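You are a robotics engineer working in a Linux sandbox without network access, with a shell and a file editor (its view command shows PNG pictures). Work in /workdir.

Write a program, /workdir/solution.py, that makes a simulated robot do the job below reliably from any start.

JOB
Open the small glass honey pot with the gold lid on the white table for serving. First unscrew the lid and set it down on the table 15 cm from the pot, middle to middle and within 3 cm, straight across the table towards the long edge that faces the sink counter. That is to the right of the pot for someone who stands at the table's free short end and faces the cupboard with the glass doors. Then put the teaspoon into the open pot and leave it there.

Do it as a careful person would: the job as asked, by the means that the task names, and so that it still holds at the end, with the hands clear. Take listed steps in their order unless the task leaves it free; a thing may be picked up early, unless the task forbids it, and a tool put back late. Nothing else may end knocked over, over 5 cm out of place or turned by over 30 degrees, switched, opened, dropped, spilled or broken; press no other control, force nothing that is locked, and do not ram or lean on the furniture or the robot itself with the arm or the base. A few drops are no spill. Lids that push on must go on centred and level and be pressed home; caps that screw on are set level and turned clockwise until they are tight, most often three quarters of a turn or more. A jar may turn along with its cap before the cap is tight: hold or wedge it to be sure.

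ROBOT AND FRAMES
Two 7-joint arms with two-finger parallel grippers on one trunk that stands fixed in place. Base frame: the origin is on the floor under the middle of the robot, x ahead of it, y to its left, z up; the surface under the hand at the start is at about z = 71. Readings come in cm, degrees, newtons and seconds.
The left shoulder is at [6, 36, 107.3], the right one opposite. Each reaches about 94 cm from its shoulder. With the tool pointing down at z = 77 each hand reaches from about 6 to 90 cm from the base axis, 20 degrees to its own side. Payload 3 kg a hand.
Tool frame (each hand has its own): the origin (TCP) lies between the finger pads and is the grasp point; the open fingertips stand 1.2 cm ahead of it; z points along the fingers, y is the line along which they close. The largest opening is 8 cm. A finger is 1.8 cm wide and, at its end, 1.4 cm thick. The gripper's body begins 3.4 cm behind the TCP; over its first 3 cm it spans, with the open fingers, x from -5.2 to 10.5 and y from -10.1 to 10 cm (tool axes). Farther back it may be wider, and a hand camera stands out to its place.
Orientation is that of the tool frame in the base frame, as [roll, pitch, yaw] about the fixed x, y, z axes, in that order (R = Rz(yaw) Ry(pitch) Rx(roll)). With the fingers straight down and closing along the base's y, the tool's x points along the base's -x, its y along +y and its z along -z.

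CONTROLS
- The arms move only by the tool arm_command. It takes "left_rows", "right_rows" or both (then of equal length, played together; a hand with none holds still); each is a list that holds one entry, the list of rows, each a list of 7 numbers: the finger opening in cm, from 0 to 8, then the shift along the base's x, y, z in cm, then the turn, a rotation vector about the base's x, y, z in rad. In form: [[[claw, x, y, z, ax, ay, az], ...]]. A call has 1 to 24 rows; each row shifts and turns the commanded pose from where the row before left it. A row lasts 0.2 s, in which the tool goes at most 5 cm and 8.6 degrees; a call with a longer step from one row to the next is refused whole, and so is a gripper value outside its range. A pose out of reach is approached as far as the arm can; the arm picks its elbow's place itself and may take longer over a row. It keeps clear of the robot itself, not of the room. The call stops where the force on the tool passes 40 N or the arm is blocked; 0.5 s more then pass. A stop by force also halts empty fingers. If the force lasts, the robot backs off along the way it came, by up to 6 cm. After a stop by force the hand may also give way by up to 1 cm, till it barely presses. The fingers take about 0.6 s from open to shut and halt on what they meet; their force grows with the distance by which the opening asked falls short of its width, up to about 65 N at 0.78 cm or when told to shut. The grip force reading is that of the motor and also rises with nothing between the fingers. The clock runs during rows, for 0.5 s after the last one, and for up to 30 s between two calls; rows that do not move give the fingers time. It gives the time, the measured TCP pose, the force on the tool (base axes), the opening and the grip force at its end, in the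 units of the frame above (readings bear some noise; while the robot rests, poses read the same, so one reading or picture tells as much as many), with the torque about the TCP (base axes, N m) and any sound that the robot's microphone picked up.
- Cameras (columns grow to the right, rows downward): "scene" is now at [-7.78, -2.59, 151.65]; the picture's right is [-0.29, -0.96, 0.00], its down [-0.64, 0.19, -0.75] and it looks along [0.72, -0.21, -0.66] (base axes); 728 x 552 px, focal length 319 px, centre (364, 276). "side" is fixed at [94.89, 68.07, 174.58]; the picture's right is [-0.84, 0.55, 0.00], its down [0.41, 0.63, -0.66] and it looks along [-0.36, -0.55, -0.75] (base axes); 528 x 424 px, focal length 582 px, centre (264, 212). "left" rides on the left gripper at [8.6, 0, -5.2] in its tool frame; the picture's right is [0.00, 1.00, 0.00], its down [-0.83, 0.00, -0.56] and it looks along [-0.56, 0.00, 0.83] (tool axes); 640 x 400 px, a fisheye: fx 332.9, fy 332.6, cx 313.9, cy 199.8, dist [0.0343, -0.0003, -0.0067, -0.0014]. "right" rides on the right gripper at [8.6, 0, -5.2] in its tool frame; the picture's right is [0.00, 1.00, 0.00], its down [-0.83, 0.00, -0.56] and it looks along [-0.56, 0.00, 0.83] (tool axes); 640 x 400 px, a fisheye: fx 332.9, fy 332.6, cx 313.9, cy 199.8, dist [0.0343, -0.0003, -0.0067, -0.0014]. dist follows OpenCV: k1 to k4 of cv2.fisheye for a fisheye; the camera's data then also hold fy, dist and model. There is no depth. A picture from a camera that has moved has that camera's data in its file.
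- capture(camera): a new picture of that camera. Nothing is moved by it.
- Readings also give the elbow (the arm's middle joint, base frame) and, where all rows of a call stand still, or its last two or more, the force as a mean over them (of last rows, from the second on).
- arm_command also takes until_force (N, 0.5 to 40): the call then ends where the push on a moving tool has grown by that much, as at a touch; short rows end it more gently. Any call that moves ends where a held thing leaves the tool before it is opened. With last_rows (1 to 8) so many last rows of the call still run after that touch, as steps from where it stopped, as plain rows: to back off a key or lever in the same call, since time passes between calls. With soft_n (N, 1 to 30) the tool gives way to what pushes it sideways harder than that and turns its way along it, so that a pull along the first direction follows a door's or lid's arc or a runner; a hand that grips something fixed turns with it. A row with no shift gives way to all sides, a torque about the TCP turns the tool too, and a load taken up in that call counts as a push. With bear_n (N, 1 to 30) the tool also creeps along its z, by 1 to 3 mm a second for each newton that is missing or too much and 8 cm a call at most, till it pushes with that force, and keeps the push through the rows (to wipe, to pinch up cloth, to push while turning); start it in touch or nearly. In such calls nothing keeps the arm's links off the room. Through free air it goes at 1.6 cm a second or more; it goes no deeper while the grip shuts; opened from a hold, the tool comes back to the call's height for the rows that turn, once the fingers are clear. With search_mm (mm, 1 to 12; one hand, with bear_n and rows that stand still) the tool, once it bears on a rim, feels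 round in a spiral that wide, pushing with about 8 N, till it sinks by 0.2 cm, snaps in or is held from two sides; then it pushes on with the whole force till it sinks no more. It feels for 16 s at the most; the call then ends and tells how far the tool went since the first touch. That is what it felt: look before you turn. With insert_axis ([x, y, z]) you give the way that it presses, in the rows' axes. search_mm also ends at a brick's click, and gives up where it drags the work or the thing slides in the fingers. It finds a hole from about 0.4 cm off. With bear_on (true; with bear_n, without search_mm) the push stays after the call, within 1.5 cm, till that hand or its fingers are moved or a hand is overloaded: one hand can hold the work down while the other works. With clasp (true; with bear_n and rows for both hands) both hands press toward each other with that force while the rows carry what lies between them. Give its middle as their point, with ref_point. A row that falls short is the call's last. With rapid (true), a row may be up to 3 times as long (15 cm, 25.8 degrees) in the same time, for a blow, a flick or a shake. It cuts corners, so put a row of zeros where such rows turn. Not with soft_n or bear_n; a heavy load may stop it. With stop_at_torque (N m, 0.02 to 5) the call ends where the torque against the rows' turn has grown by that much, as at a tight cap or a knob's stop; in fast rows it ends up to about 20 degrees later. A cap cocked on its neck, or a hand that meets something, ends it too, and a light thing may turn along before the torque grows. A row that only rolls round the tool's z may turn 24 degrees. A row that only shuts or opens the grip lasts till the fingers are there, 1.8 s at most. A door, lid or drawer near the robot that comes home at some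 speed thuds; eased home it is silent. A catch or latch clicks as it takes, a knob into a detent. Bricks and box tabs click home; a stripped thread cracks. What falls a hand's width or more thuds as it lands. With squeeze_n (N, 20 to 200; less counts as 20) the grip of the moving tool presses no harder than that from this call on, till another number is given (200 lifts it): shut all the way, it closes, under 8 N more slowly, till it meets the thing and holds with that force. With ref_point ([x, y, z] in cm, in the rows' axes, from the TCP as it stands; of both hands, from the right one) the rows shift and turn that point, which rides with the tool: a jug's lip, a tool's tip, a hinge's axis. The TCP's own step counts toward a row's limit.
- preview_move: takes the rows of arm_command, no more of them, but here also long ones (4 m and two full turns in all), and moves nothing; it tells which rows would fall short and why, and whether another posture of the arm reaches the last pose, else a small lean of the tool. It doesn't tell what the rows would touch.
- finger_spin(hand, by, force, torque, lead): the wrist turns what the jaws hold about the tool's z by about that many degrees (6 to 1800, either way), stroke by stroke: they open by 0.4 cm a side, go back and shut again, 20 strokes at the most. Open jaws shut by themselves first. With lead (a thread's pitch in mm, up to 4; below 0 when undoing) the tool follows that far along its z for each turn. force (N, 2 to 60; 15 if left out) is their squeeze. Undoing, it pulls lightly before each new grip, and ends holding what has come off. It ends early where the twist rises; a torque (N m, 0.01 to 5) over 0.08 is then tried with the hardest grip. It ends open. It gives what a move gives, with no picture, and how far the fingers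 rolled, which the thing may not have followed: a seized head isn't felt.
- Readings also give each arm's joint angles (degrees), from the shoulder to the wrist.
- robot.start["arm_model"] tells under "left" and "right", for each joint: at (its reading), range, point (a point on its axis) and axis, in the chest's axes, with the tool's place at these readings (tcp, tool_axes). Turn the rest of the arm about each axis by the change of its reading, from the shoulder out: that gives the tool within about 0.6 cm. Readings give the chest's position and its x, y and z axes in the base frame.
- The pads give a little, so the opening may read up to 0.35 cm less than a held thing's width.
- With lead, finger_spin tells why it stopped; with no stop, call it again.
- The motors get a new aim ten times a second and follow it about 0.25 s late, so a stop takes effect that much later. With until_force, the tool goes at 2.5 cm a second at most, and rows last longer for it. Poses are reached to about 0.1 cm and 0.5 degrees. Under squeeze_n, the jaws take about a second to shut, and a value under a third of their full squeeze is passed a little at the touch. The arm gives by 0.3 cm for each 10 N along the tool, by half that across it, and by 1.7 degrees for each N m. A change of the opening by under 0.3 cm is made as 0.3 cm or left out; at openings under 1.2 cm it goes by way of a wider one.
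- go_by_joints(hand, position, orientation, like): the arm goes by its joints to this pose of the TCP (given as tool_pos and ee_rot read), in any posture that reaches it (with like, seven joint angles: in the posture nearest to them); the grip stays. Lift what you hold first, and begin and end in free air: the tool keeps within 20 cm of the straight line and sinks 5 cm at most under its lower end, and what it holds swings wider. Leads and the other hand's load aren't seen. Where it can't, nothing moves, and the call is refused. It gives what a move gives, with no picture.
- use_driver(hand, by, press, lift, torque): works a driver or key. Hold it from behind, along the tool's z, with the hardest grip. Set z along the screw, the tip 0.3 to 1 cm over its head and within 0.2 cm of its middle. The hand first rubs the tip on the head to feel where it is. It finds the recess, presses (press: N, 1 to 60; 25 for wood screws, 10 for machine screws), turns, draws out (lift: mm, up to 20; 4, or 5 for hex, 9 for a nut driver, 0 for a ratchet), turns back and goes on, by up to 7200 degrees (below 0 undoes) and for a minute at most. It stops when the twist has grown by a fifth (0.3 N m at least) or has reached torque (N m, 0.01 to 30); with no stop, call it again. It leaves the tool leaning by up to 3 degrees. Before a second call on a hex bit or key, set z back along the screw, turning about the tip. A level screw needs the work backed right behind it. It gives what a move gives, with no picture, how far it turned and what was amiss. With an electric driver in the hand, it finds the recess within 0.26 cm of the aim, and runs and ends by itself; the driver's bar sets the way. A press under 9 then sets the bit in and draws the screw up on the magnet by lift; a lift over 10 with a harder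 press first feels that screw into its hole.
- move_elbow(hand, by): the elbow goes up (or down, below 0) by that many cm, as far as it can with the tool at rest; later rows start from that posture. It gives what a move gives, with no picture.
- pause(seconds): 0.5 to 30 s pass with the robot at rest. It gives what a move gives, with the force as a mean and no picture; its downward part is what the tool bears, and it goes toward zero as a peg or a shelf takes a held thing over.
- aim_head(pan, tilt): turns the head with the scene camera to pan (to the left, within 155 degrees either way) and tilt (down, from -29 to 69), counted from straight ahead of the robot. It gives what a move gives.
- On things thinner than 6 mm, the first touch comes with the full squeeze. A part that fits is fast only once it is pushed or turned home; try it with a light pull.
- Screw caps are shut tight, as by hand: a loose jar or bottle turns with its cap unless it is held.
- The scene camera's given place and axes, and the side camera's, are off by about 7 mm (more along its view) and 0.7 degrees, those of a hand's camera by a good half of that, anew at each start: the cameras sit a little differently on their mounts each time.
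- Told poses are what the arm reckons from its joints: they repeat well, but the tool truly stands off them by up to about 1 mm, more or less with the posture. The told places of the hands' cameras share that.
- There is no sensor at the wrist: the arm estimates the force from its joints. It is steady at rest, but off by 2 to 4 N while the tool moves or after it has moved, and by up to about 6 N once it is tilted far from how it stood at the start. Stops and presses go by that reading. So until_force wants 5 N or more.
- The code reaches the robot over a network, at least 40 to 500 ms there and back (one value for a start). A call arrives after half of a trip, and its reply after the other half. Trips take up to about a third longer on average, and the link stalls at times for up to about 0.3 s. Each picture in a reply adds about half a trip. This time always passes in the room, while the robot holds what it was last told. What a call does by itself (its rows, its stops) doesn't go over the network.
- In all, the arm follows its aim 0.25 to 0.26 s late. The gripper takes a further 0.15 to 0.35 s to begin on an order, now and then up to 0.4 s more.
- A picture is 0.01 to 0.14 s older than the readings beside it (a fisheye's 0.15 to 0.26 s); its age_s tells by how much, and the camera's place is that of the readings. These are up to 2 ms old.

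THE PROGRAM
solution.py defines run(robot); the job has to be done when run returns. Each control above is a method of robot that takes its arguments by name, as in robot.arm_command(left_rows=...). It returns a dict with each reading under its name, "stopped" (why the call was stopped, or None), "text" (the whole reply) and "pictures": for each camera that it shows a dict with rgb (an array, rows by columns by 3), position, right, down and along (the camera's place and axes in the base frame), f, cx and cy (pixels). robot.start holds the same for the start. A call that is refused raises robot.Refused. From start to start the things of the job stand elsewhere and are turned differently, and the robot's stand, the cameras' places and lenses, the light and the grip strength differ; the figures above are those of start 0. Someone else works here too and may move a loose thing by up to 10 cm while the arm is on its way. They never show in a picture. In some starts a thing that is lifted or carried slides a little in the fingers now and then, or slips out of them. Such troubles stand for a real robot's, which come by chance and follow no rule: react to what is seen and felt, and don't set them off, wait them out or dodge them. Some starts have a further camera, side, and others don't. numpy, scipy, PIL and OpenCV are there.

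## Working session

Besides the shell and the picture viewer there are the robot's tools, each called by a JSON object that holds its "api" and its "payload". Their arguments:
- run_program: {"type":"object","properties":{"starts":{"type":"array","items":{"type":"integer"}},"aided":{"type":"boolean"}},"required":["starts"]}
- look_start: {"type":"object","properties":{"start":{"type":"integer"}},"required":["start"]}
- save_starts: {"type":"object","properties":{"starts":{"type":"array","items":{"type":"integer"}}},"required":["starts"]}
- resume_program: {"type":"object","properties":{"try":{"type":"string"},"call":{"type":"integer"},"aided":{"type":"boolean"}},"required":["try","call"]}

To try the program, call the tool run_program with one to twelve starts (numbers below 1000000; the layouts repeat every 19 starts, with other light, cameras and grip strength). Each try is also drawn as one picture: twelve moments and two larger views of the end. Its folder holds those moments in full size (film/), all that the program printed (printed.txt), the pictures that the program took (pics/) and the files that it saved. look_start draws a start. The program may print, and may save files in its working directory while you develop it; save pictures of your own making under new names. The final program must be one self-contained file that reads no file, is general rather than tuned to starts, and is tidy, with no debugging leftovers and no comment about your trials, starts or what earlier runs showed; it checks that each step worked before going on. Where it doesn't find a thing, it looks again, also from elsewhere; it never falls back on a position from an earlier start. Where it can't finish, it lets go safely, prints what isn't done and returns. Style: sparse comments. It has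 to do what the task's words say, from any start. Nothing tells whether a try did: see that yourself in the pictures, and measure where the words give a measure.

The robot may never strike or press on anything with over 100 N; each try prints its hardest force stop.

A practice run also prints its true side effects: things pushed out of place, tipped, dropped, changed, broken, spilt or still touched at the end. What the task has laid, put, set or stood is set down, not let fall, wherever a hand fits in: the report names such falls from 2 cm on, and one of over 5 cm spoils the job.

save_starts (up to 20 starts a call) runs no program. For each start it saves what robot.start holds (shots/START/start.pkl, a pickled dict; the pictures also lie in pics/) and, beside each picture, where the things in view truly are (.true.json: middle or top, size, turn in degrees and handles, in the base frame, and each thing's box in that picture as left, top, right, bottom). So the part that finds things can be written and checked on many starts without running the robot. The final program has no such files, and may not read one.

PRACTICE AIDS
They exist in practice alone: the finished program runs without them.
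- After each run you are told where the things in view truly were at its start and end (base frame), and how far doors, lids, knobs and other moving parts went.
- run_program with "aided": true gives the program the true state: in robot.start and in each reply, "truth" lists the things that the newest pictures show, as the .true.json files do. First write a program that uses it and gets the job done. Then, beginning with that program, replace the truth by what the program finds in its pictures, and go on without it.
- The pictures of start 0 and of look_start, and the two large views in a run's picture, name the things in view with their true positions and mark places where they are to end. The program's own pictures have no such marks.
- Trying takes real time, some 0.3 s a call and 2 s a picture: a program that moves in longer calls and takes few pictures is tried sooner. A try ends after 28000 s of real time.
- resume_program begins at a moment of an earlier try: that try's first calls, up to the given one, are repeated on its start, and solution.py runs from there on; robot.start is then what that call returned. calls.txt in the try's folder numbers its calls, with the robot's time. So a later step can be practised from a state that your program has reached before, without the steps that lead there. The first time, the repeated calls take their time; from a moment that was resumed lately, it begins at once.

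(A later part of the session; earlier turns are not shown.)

```bash
cd /workdir/src && ls -la && cat build.sh && wc -l *.py | tail -50
```

```text
total 320
drwxr-xr-x  2 agent agent  4096 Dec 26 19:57 .
drwxr-xr-x 12 agent agent  4096 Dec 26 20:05 ..
-rw-r--r--  1 agent agent  4618 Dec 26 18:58 a_base.py
-rw-r--r--  1 agent agent  1810 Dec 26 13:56 b_cam.py
-rwxr-xr-x  1 agent agent   410 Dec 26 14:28 build.sh
-rw-r--r--  1 agent agent  4677 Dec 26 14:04 c2_table.py
-rw-r--r--  1 agent agent  5461 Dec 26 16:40 c3_spoon.py
-rw-r--r--  1 agent agent  5163 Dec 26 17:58 c_see.py
-rw-r--r--  1 agent agent  1313 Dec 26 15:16 d0_grasp.py
-rw-r--r--  1 agent agent  3416 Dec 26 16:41 d1_pot.py
-rw-r--r--  1 agent agent 20238 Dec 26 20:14 d_plan.py
-rw-r--r--  1 agent agent  6166 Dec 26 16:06 e_bot.py
-rw-r--r--  1 agent agent   119 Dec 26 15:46 ed.py
-rw-r--r--  1 agent agent 17609 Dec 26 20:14 f_job.py
-rwxr-xr-x  1 agent agent   246 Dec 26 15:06 lg.sh
-rw-r--r--  1 agent agent     0 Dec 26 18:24 log.txt
-rw-r--r--  1 agent agent  9088 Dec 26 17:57 mount_rows.npy
-rw-r--r--  1 agent agent   382 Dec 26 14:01 t1.py
-rw-r--r--  1 agent agent  1344 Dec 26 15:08 t10.py
-rw-r--r--  1 agent agent  1180 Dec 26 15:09 t11.py
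-rw-r--r--  1 agent agent   731 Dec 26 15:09 t12.py
-rw-r--r--  1 agent agent  1409 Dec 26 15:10 t13.py
-rw-r--r--  1 agent agent  1114 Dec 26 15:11 t14.py
-rw-r--r--  1 agent agent  1111 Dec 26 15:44 t15.py
-rw-r--r--  1 agent agent   248 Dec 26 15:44 t16.py
-rw-r--r--  1 agent agent  1108 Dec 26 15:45 t17.py
-rw-r--r--  1 agent agent   566 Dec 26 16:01 t18.py
-rw-r--r--  1 agent agent   970 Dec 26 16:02 t19.py
-rw-r--r--  1 agent agent   696 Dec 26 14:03 t2.py
-rw-r--r--  1 agent agent  1653 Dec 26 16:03 t20.py
-rw-r--r--  1 agent agent   807 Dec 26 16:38 t21.py
-rw-r--r--  1 agent agent   701 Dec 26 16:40 t22.py
-rw-r--r--  1 agent agent   783 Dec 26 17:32 t23.py
-rw-r--r--  1 agent agent   317 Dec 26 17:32 t24.py
-rw-r--r--  1 agent agent   828 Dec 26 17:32 t25.py
-rw-r--r--  1 agent agent   851 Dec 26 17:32 t26.py
-rw-r--r--  1 agent agent  1015 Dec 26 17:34 t27.py
-rw-r--r--  1 agent agent  1267 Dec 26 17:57 t28.py
-rw-r--r--  1 agent agent   859 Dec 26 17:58 t29.py
-rw-r--r--  1 agent agent   711 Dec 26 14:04 t2b.py
-rw-r--r--  1 agent agent  1026 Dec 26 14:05 t3.py
-rw-r--r--  1 agent agent   535 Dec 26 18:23 t30.py
-rw-r--r--  1 agent agent   482 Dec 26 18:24 t31.py
-rw-r--r--  1 agent agent   786 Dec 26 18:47 t32.py
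-rw-r--r--  1 agent agent   366 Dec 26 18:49 t33.py
-rw-r--r--  1 agent agent  1178 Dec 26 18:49 t34.py
-rw-r--r--  1 agent agent   938 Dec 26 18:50 t35.py
-rw-r--r--  1 agent agent  1617 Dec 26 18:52 t36.py
-rw-r--r--  1 agent agent  1303 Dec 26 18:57 t37.py
-rw-r--r--  1 agent agent   696 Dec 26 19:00 t38.py
-rw-r--r--  1 agent agent  2364 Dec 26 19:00 t39.py
-rw-r--r--  1 agent agent  1301 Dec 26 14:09 t4.py
-rw-r--r--  1 agent agent   961 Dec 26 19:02 t40.py
-rw-r--r--  1 agent agent  1660 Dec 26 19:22 t41.py
-rw-r--r--  1 agent agent  1244 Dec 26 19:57 t42.py
-rw-r--r--  1 agent agent   567 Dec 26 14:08 t5.py
-rw-r--r--  1 agent agent  2289 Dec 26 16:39 t6.py
-rw-r--r--  1 agent agent   350 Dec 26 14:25 t7.py
-rw-r--r--  1 agent agent   988 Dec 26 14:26 t8.py
-rw-r--r--  1 agent agent   118 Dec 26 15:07 t9.py
-rw-r--r--  1 agent agent  1971 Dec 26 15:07 tdata.py
-rw-r--r--  1 agent agent   598 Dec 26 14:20 tdbg.py
-rw-r--r--  1 agent agent   986 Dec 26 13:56 x_collect.py
-rw-r--r--  1 agent agent  3849 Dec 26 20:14 x_dev.py
-rw-r--r--  1 agent agent   865 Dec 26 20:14 x_resume.py
-rw-r--r--  1 agent agent   569 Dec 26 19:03 x_views.py
#!/bin/bash
cd /workdir/src
cat a_base.py b_cam.py c_see.py c2_table.py c3_spoon.py d0_grasp.py $(ls d1_pot.py 2>/dev/null) d_plan.py e_bot.py f_job.py > ../solution.py
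if [ "$1" = aided ]; then echo "OVERRIDE = True" >> ../solution.py; cat x_dev.py >> ../solution.py; fi
if [ "$1" = dev ]; then echo "OVERRIDE = False" >> ../solution.py; cat x_dev.py >> ../solution.py; fi
python -m py_compile ../solution.py
    13 t1.py
    27 t10.py
    20 t11.py
    16 t12.py
    27 t13.py
    19 t14.py
    15 t15.py
     6 t16.py
    17 t17.py
    12 t18.py
    17 t19.py
    18 t2.py
    25 t20.py
    13 t21.py
    13 t22.py
    18 t23.py
    11 t24.py
    21 t25.py
    19 t26.py
    24 t27.py
    26 t28.py
    18 t29.py
    17 t2b.py
    20 t3.py
    13 t30.py
    10 t31.py
    18 t32.py
     8 t33.py
    22 t34.py
    23 t35.py
    36 t36.py
    27 t37.py
    16 t38.py
    39 t39.py
    24 t4.py
    18 t40.py
    32 t41.py
    21 t42.py
    15 t5.py
    38 t6.py
     5 t7.py
    19 t8.py
     4 t9.py
    41 tdata.py
    11 tdbg.py
    24 x_collect.py
    89 x_dev.py
    21 x_resume.py
    14 x_views.py
  2406 total
```

```bash
cd /workdir/src && cat f_job.py
```

```text
LID_LEVELS = TABLE + LID_TOP - LID_H / 2, TABLE + LID_H / 2
# The least scores at which a thing counts as seen, and the score for a handle that the bare glass can give.
SPOON_SURE, STILL_SURE, HELD_SURE, POT_SURE, MOUTH_SURE, EMPTY_POT = 0.48, 0.36, 0.32, 0.53, 0.24, 0.34


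class Job:
    def __init__(self, robot):
        self.bot = Bot(robot)
        self.table = self.planner = self.pot = self.home = self.lid = self.spoon = None
        self.capped, self.off_table, self.served = True, False, False
        self.tried, self.ruled_out, self.spoon_trail, self.pot_moves = [], [], [], 0

    def goal(self):
        return (self.home if self.capped and self.home is not None else self.pot) + LID_AWAY * self.table.right[:2]

    def things(self, pot=True, lid=True, spoon=True):
        return ((pot_shape(self.pot) if pot else []) + (lid_shape(self.lid) if lid and not self.capped else [])
                + (spoon_shape(self.spoon) if spoon and self.spoon is not None else []))

    def undone(self):
        steps = {"unscrewing the lid": not self.capped,
                 "setting the lid beside the pot": not self.capped and gap(self.lid, self.goal()) < 2.5,
                 "putting the teaspoon into the pot": self.served}
        return [name for name, done in steps.items() if not done]

    def begin(self, plans):
        """Brings a hand to the start of the best plan that it can follow; plans like earlier ones come later."""
        def cost(plan):
            alike = [old for old in self.tried if old.side == plan.side and old.path.shape == plan.path.shape
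                     and (np.abs(wrap(old.path - plan.path)) < [3, 3, 3, 20, 10]).all()]
            return plan.cost + 3 * len(alike)

        plans = [plan for plan in plans if plan.cost < USABLE]
        for _ in range(min(8, len(plans))):
            plan = min(plans, key=cost)
            self.tried.append(plan)
            if not self.bot.trail[OTHER[plan.side]]:
                self.rest(OTHER[plan.side])
            self.bot.withdraw(plan.side)
            if self.bot.swing(plan.side, plan.path[0], plan.joints[0]) and self.bot.can_follow(plan.side, plan.path[1:]):
                return plan
        raise Hitch("no safe way to get there")

    def rest(self, side):
        if side in self.bot.busy:
            self.bot.withdraw(side)
            if self.bot.swing(side, REST[side], self.bot.arms[side].rest):
                self.bot.busy.discard(side)

    def let_go(self):
        """Sets down what the hands still hold, the upper hand first."""
        for side in sorted(SIDES, key=lambda side: self.bot.place(side)[4]):
            if self.bot.trail[side]:
                self.bot.put_back(side)
                self.rest(side)

    def overview(self):
        for side in SIDES:
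            self.rest(side)
        for side in SIDES:
            self.bot.swing(side, SURVEY[side], self.bot.arms[side].rest)
            self.bot.grip(side, 8)
        self.bot.call("aim_head", pan=-5, tilt=48)
        return [self.bot.picture(side) for side in SIDES] + [self.bot.call("capture", camera="scene")["pictures"]["scene"]]

    def hover(self, plans):
        plan = self.begin(plans)
        self.bot.grip(plan.side, 8)
        self.bot.go(plan.side, plan.path[1], step=4.0)
        return plan

    def look(self, point, z=TABLE, earlier=(), aslant=False):
        return self.bot.picture(self.hover(self.planner.looking(point, z, self.things(), earlier, aslant)).side)

    def views_of_pot(self, first, count, aslant=False):
        """The given picture, then new ones, each from another side."""
        pics = [first]
        yield first
        while len(pics) < count:
            pics.append(self.look(self.pot, TABLE + 6, pics, aslant))
            yield pics[-1]

    def lid_in(self, pics):
        """The middle of the best lid in the pictures, on the pot or on the table; None if there is none."""
        fits = [(*fit(z), "dist" in pic) for pic in pics for fit in lids(pic) for z in LID_LEVELS]
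        fits = [(misfit + 0.1 * (not close), middle) for middle, misfit, close in fits
                if misfit < 0.17 and (self.table is None or self.table.margin(middle) > 0)]
        return min(fits, key=lambda fit: fit[0])[1] if fits else None

    def sweep(self):
        xy = Grid((48, -36), (95, 45), 18.0).xy.reshape(-1, 2)
        return sorted(xy[self.table.margin(xy) > -4], key=lambda point: gap(point, self.pot))

    def survey(self):
        pics = self.overview()
        lid = self.lid_in(pics)
        if lid is None:
            raise Lost("no lid in view")
        self.pot = self.lid = lid[:2]
        self.table = Table(pics, lid)
        grid = Grid((20, -70), (140, 60), 0.5)
        self.planner = Planner(self.bot.arms, self.table, grid, np.zeros(grid.xy.shape[:2], bool))
        with suppress(Hitch):
            self.find_spoon(self.likely_spoons(pics))
        self.planner = Planner(self.bot.arms, self.table, grid, clutter(pics[:2], self.table, grid, self.things()))

    def likely_spoons(self, pics):
        return [spoon for _, spoon in spoons_in(pics, self.table, (70, 0), 45)[:3]]

    def spoon_hints(self, first):
        yield from first
        yield from self.likely_spoons(self.overview())
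        yield from self.sweep()

    def find_spoon(self, hints):
        self.spoon = None
        for hint in self.spoon_hints(hints):
            with suppress(Hitch):
                pic = self.look(hint[:2])
                found = [spoon_near(pic, spoon, 0.6, 6) for _, spoon in spoons_in([pic], self.table, hint, 18)[:4]]
                found = [(score - 0.1 * sum(gap(spoon, old) < 2 for old in self.ruled_out), spoon) for spoon, score in found]
                score, spoon = max(found, key=lambda f: f[0], default=(0, None))
                if score > SPOON_SURE:
                    self.spoon, self.off_table = spoon, False
                    return
        self.ruled_out, self.off_table = [], True
        raise Lost("the teaspoon is nowhere to be seen")

    def find_lid(self, pic):
        lid = self.lid_in([pic])
        for point in [self.lid, None, *self.sweep()]:
            if lid is not None:
                break
            with suppress(Hitch):
                point = self.lid_in(self.overview()) if point is None else point
                lid = None if point is None else self.lid_in([self.look(point[:2])])
        if lid is None:
            raise Lost("the lid is nowhere to be seen")
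        return lid

    def find_pot(self, first):
        for pic in self.views_of_pot(first, 4):
            pot, score = pot_near(pic, self.pot, 11)
            if score > POT_SURE:
                return pot, pic
        raise Lost("the open pot is nowhere to be seen")

    def review(self):
        """Looks at how things stand."""
        pic = self.look(self.pot if self.capped or gap(self.lid, self.pot) > 20 else (2 * self.pot + self.lid) / 3, TABLE + 6)
        lid = self.find_lid(pic)
        self.lid, self.capped = lid[:2], lid[2] > TABLE + 5
        if self.capped:
            self.pot = self.lid
        else:
            self.pot, pic = self.find_pot(pic)
            self.served = self.off_table and self.spoon_stands(pic)

    def spoon_stands(self, first):
        """Whether the spoon shows in the pot: plainly in one picture, or faintly in several."""
        evidence = 0.0
        for pic in self.views_of_pot(first, 6, aslant=True):
            evidence += max(spoon_in_pot(pic, self.pot) - EMPTY_POT, 0)
            if evidence > 0.25:
                return True
        return False

    def sight_lid(self, side, expected):
        """How far the lid is from where a hand on its way to it expects it."""
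        lid = self.lid_in([self.bot.picture(side)])
        if lid is None or gap(lid, expected) > 1.5 or (lid[2] > TABLE + 5) != self.capped:
            raise Hitch("the lid is not where it was")
        return np.append(lid[:2] - expected[:2], 0)

    def open_pot(self):
        bot, things = self.bot, self.things(pot=False)
        hold = self.begin([hold._replace(cost=cost) for cost, hold, _ in self.planner.opening(self.pot, self.goal(), things)])
        side, (_, high, low, grip, work) = hold.side, hold.path
        bot.grip(side, 8)
        shift = np.zeros(3)
        for key in (high, low, low + (grip - low) / 3):
            bot.go(side, moved(key, shift), step=2.5)
            shift = self.sight_lid(side, self.pot)
        bot.go(side, moved(grip, shift), step=1.5, until_force=12)
        if abs(bot.grip(side, 0) - 2 * POT_R) > 0.5:
            raise Hitch("the pot is not in the jaws")
        self.pot = self.lid = self.pot + shift[:2]
        self.home = self.pot if self.home is None else self.home
        if gap(work, grip) > 1 or work[3] != grip[3]:
            bot.carry(side, moved(bot.aim[side], UP * 0.4), moved(work, UP * 0.4), step=2.0)
            bot.go(side, work, step=0.2)
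        here = bot.place(side)
        under = here[:2] + HOLD_SHORT * heading(here[3])[:2]
        hold = hold._replace(path=np.array([*hold.path[:3], moved(grip, shift), here]), joints=np.radians([bot.read(side, "joint angles")]))
        top = self.begin(self.planner.unscrewing(hold, under, self.goal(), things))
        self.unscrew(top, under)
        self.set_down(LID, top.side, *top.path[4:])
        self.lid, self.capped = top.path[-1, :2], False
        self.rest(top.side)

    def unscrew(self, plan, under):
        """Turns the lid stroke by stroke, until a light pull finds it free."""
        bot, side = self.bot, plan.side
        tension = lambda: bot.read(OTHER[side], "contact_force")[2] - bot.read(side, "contact_force")[2]
        bot.grip(side, 7.6)
        bot.go(side, plan.path[1])
        first, last = moved(plan.path[2:4], self.sight_lid(side, under) / 2)
        bot.go(side, moved(first, UP * 2))
        bot.go(side, first, step=1.0, until_force=12)
        for _ in range(12):
            self.seize(LID, side)
            last = moved(last, UP * 0.04)
            bot.go(side, last, turn=5.0, braced=True)
            bot.trail[side] = [last]
            slack = tension()
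            bot.go(side, moved(last, UP * 0.85), step=0.22, braced=True)
            if tension() - slack < 10:
                with suppress(Hitch):
                    return bot.carry(side, moved(last, UP * 2), step=0.4, until_force=15)
            if not bot.holds(side):
                raise Hitch("the lid has slipped from the jaws")
            bot.go(side, last, step=0.3, braced=True)
            bot.grip(side, 7.6)
            bot.go(side, pose(first, last[2], *first[3:]), turn=8.0)
        raise Hitch("the lid does not come off")

    def seize(self, load, side):
        if abs(self.bot.grip(side, 0) - load.width) > 0.5:
            raise Hitch(f"the {load.name} is not in the jaws")

    def set_down(self, load, side, *keys):
        self.bot.carry(side, *keys[:-1])
        if self.bot.land(side, keys[-1], 0.5) > 1.5:
            raise Hitch(f"something lies under the {load.name}")
        self.bot.let_go(side)

    def transfer(self, load, plan, shift):
        take, lift = moved(plan.path[2:4], shift)
        self.bot.go(plan.side, moved(take, UP * 2))
        self.bot.go(plan.side, take, step=0.2, until_force=8)
        self.seize(load, plan.side)
        self.set_down(load, plan.side, lift, *plan.path[4:])

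    def move_lid(self):
        plan = self.hover(self.planner.carrying(LID, self.lid, self.goal(), self.things(lid=False)))
        self.transfer(LID, plan, self.sight_lid(plan.side, self.lid))
        self.lid = self.goal()

    def move_pot(self):
        """Puts the open pot back where it stood."""
        self.pot_moves += 1
        plan = self.hover(self.planner.carrying(NECK, self.pot, self.home, self.things(pot=False)))
        pot, score = pot_near(self.bot.picture(plan.side), self.pot, 1.5)
        if score < POT_SURE:
            raise Hitch("the pot is not where it was")
        self.transfer(NECK, plan, np.append(pot - self.pot, 0))
        self.pot = self.home

    def reach_spoon(self, plan):
        """Follows the plan to just above the lying spoon, looking on the way. Tells the pose at the spoon."""
        bot, side, take = self.bot, plan.side, plan.path[2]
        for height in (9, 3):
            bot.go(side, moved(take, UP * height))
            spoon, score = spoon_near(bot.picture(side), self.spoon, 1.2, 9, whole=False)
            if score < STILL_SURE:
                self.ruled_out.append(self.spoon)
                raise Hitch("the teaspoon is not where it lay")
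            take = pose(ridden(take[:2], self.spoon, spoon), take[2], take[3] + spoon[2] - self.spoon[2], take[4])
            self.spoon = spoon
        return take

    def take_spoon(self, plan, flat):
        """Lifts the spoon and tells the pose that gripped it. flat: it must not roll onto its side in the jaws."""
        bot, side, take = self.bot, plan.side, plan.path[2]
        along = (take[:2] - self.spoon[:2]) @ heading(self.spoon[2])[:2]
        bot.grip(side, spoon_opening(along, (take[3] - self.spoon[2] + 90) % 180 - 90))
        take = self.reach_spoon(plan)
        if bot.land(side, take) > 0.3:
            raise Hitch("something lies under the fingers")
        if bot.grip(side, 0) < 0.4 * flat or not bot.holds(side):
            raise Hitch("the teaspoon is not in the jaws as it should be")
        self.ruled_out = []
        bot.carry(side, pose(take, plan.path[3, 2], *take[3:]), step=1.5)
        return take

    def drag_spoon(self, plan):
        bot, side, slide = self.bot, plan.side, (plan.path[3] - plan.path[2])[:3]
        bot.grip(side, 4)
        press = self.reach_spoon(plan)
        bot.grip(side, 0.3)
        if bot.land(side, press, 0.6) > 1.6:
            raise Hitch("something lies under the fingers")
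        press = moved(bot.aim[side], -UP * 0.1)
        bot.go(side, press, moved(press, slide), step=0.8)
        self.spoon = self.spoon + slide

    def shift_spoon(self, plan):
        bot, side, take, put = self.bot, plan.side, self.take_spoon(plan, flat=False), plan.path[-1]
        bot.carry(side, *plan.path[4:6])
        bot.land(side, put)
        bot.let_go(side)
        self.spoon = np.append(ridden(self.spoon[:2], take[[0, 1, 3]], put[[0, 1, 3]]), self.spoon[2] + put[3] - take[3])

    def stand_spoon(self, plan):
        self.take_spoon(plan, flat=True)
        self.spoon, self.spoon_trail = None, [self.spoon, plan.path[5], self.pot]
        self.bot.carry(plan.side, *plan.path[4:7])
        self.insert(plan.side)

    def move_spoon(self):
        """Stands the spoon in the pot; one that lies badly for that is first laid down or slid elsewhere."""
        self.find_spoon(self.spoon_trail if self.spoon is None else [self.spoon])
        things = self.things(spoon=False)
        ways = [(plan, self.stand_spoon) for plan in self.planner.standing(self.spoon[None], self.pot, things)]
        if not ways or ways[0][0].cost > 5:
            ways += [(plan, self.shift_spoon) for plan in self.planner.shifting(self.spoon, self.pot, things)]
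            ways += [(plan, self.drag_spoon) for plan in self.planner.dragging(self.spoon, things)]
        chosen = self.begin([plan for plan, _ in ways])
        next(step for plan, step in ways if plan is chosen)(chosen)

    def insert(self, side):
        """Lowers the upright spoon into the pot as it sits in the fingers. These stay above the rim."""
        bot = self.bot
        (slide, droop), score = spoon_held(bot.picture(side), *bot.frame(side))
        if score < HELD_SURE:
            raise Hitch("the teaspoon is not in the hand as it should be")
        upright = pose(self.pot, TABLE, bot.aim[side][3], TAKE_LEAN + droop - 90)
        bottom = moved(upright, UP * (POT_FLOOR + 2.2) - axes_of(upright) @ held_point([5, 0, 0.9], slide, droop))
        short = max(TABLE + POT_H + 0.3 + tip_drop(upright[4]) - bottom[2], 0)
        if short > 3:
            raise Hitch("the teaspoon has slid too far into the fingers")
        bot.carry(side, moved(bottom, UP * (POT_H + 1)), step=1.5)
        bot.carry(side, moved(bottom, UP * (POT_H - 3.2)), step=0.5, until_force=8)
        if pot_near(bot.picture(side), self.pot, 1.2, MOUTH_RINGS)[1] < MOUTH_SURE:
            raise Hitch("the teaspoon is not in the pot's mouth")
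        bot.carry(side, moved(bottom, UP * short), step=0.5, until_force=8)
        bot.grip(side, 2.0)
        self.off_table = True

    def work(self):
        patience = 18
        while patience > 0:
            patience -= 1
            try:
                if self.planner is None:
                    self.survey()
                self.review()
                if self.capped:
                    self.open_pot()
                elif not self.served and self.pot_moves < 3 and gap(self.pot, self.home) > 1.5:
                    self.move_pot()
                elif gap(self.lid, self.goal()) > 1.2:
                    self.move_lid()
                elif not self.served:
                    self.move_spoon()
                else:
                    return
            except Hitch as hitch:
                print(f"Looking again: {hitch}")
                patience -= 4 * isinstance(hitch, Lost)
            self.let_go()


def run(robot):
    job = Job(robot)
    try:
        job.work()
    except Hitch as hitch:
        print(f"Giving up: {hitch}")
    finally:
        with suppress(Hitch):
            job.let_go()
            for side in SIDES:
                job.rest(side)
    print("Not done: " + ", ".join(job.undone()) if job.undone() else "Done.")
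```

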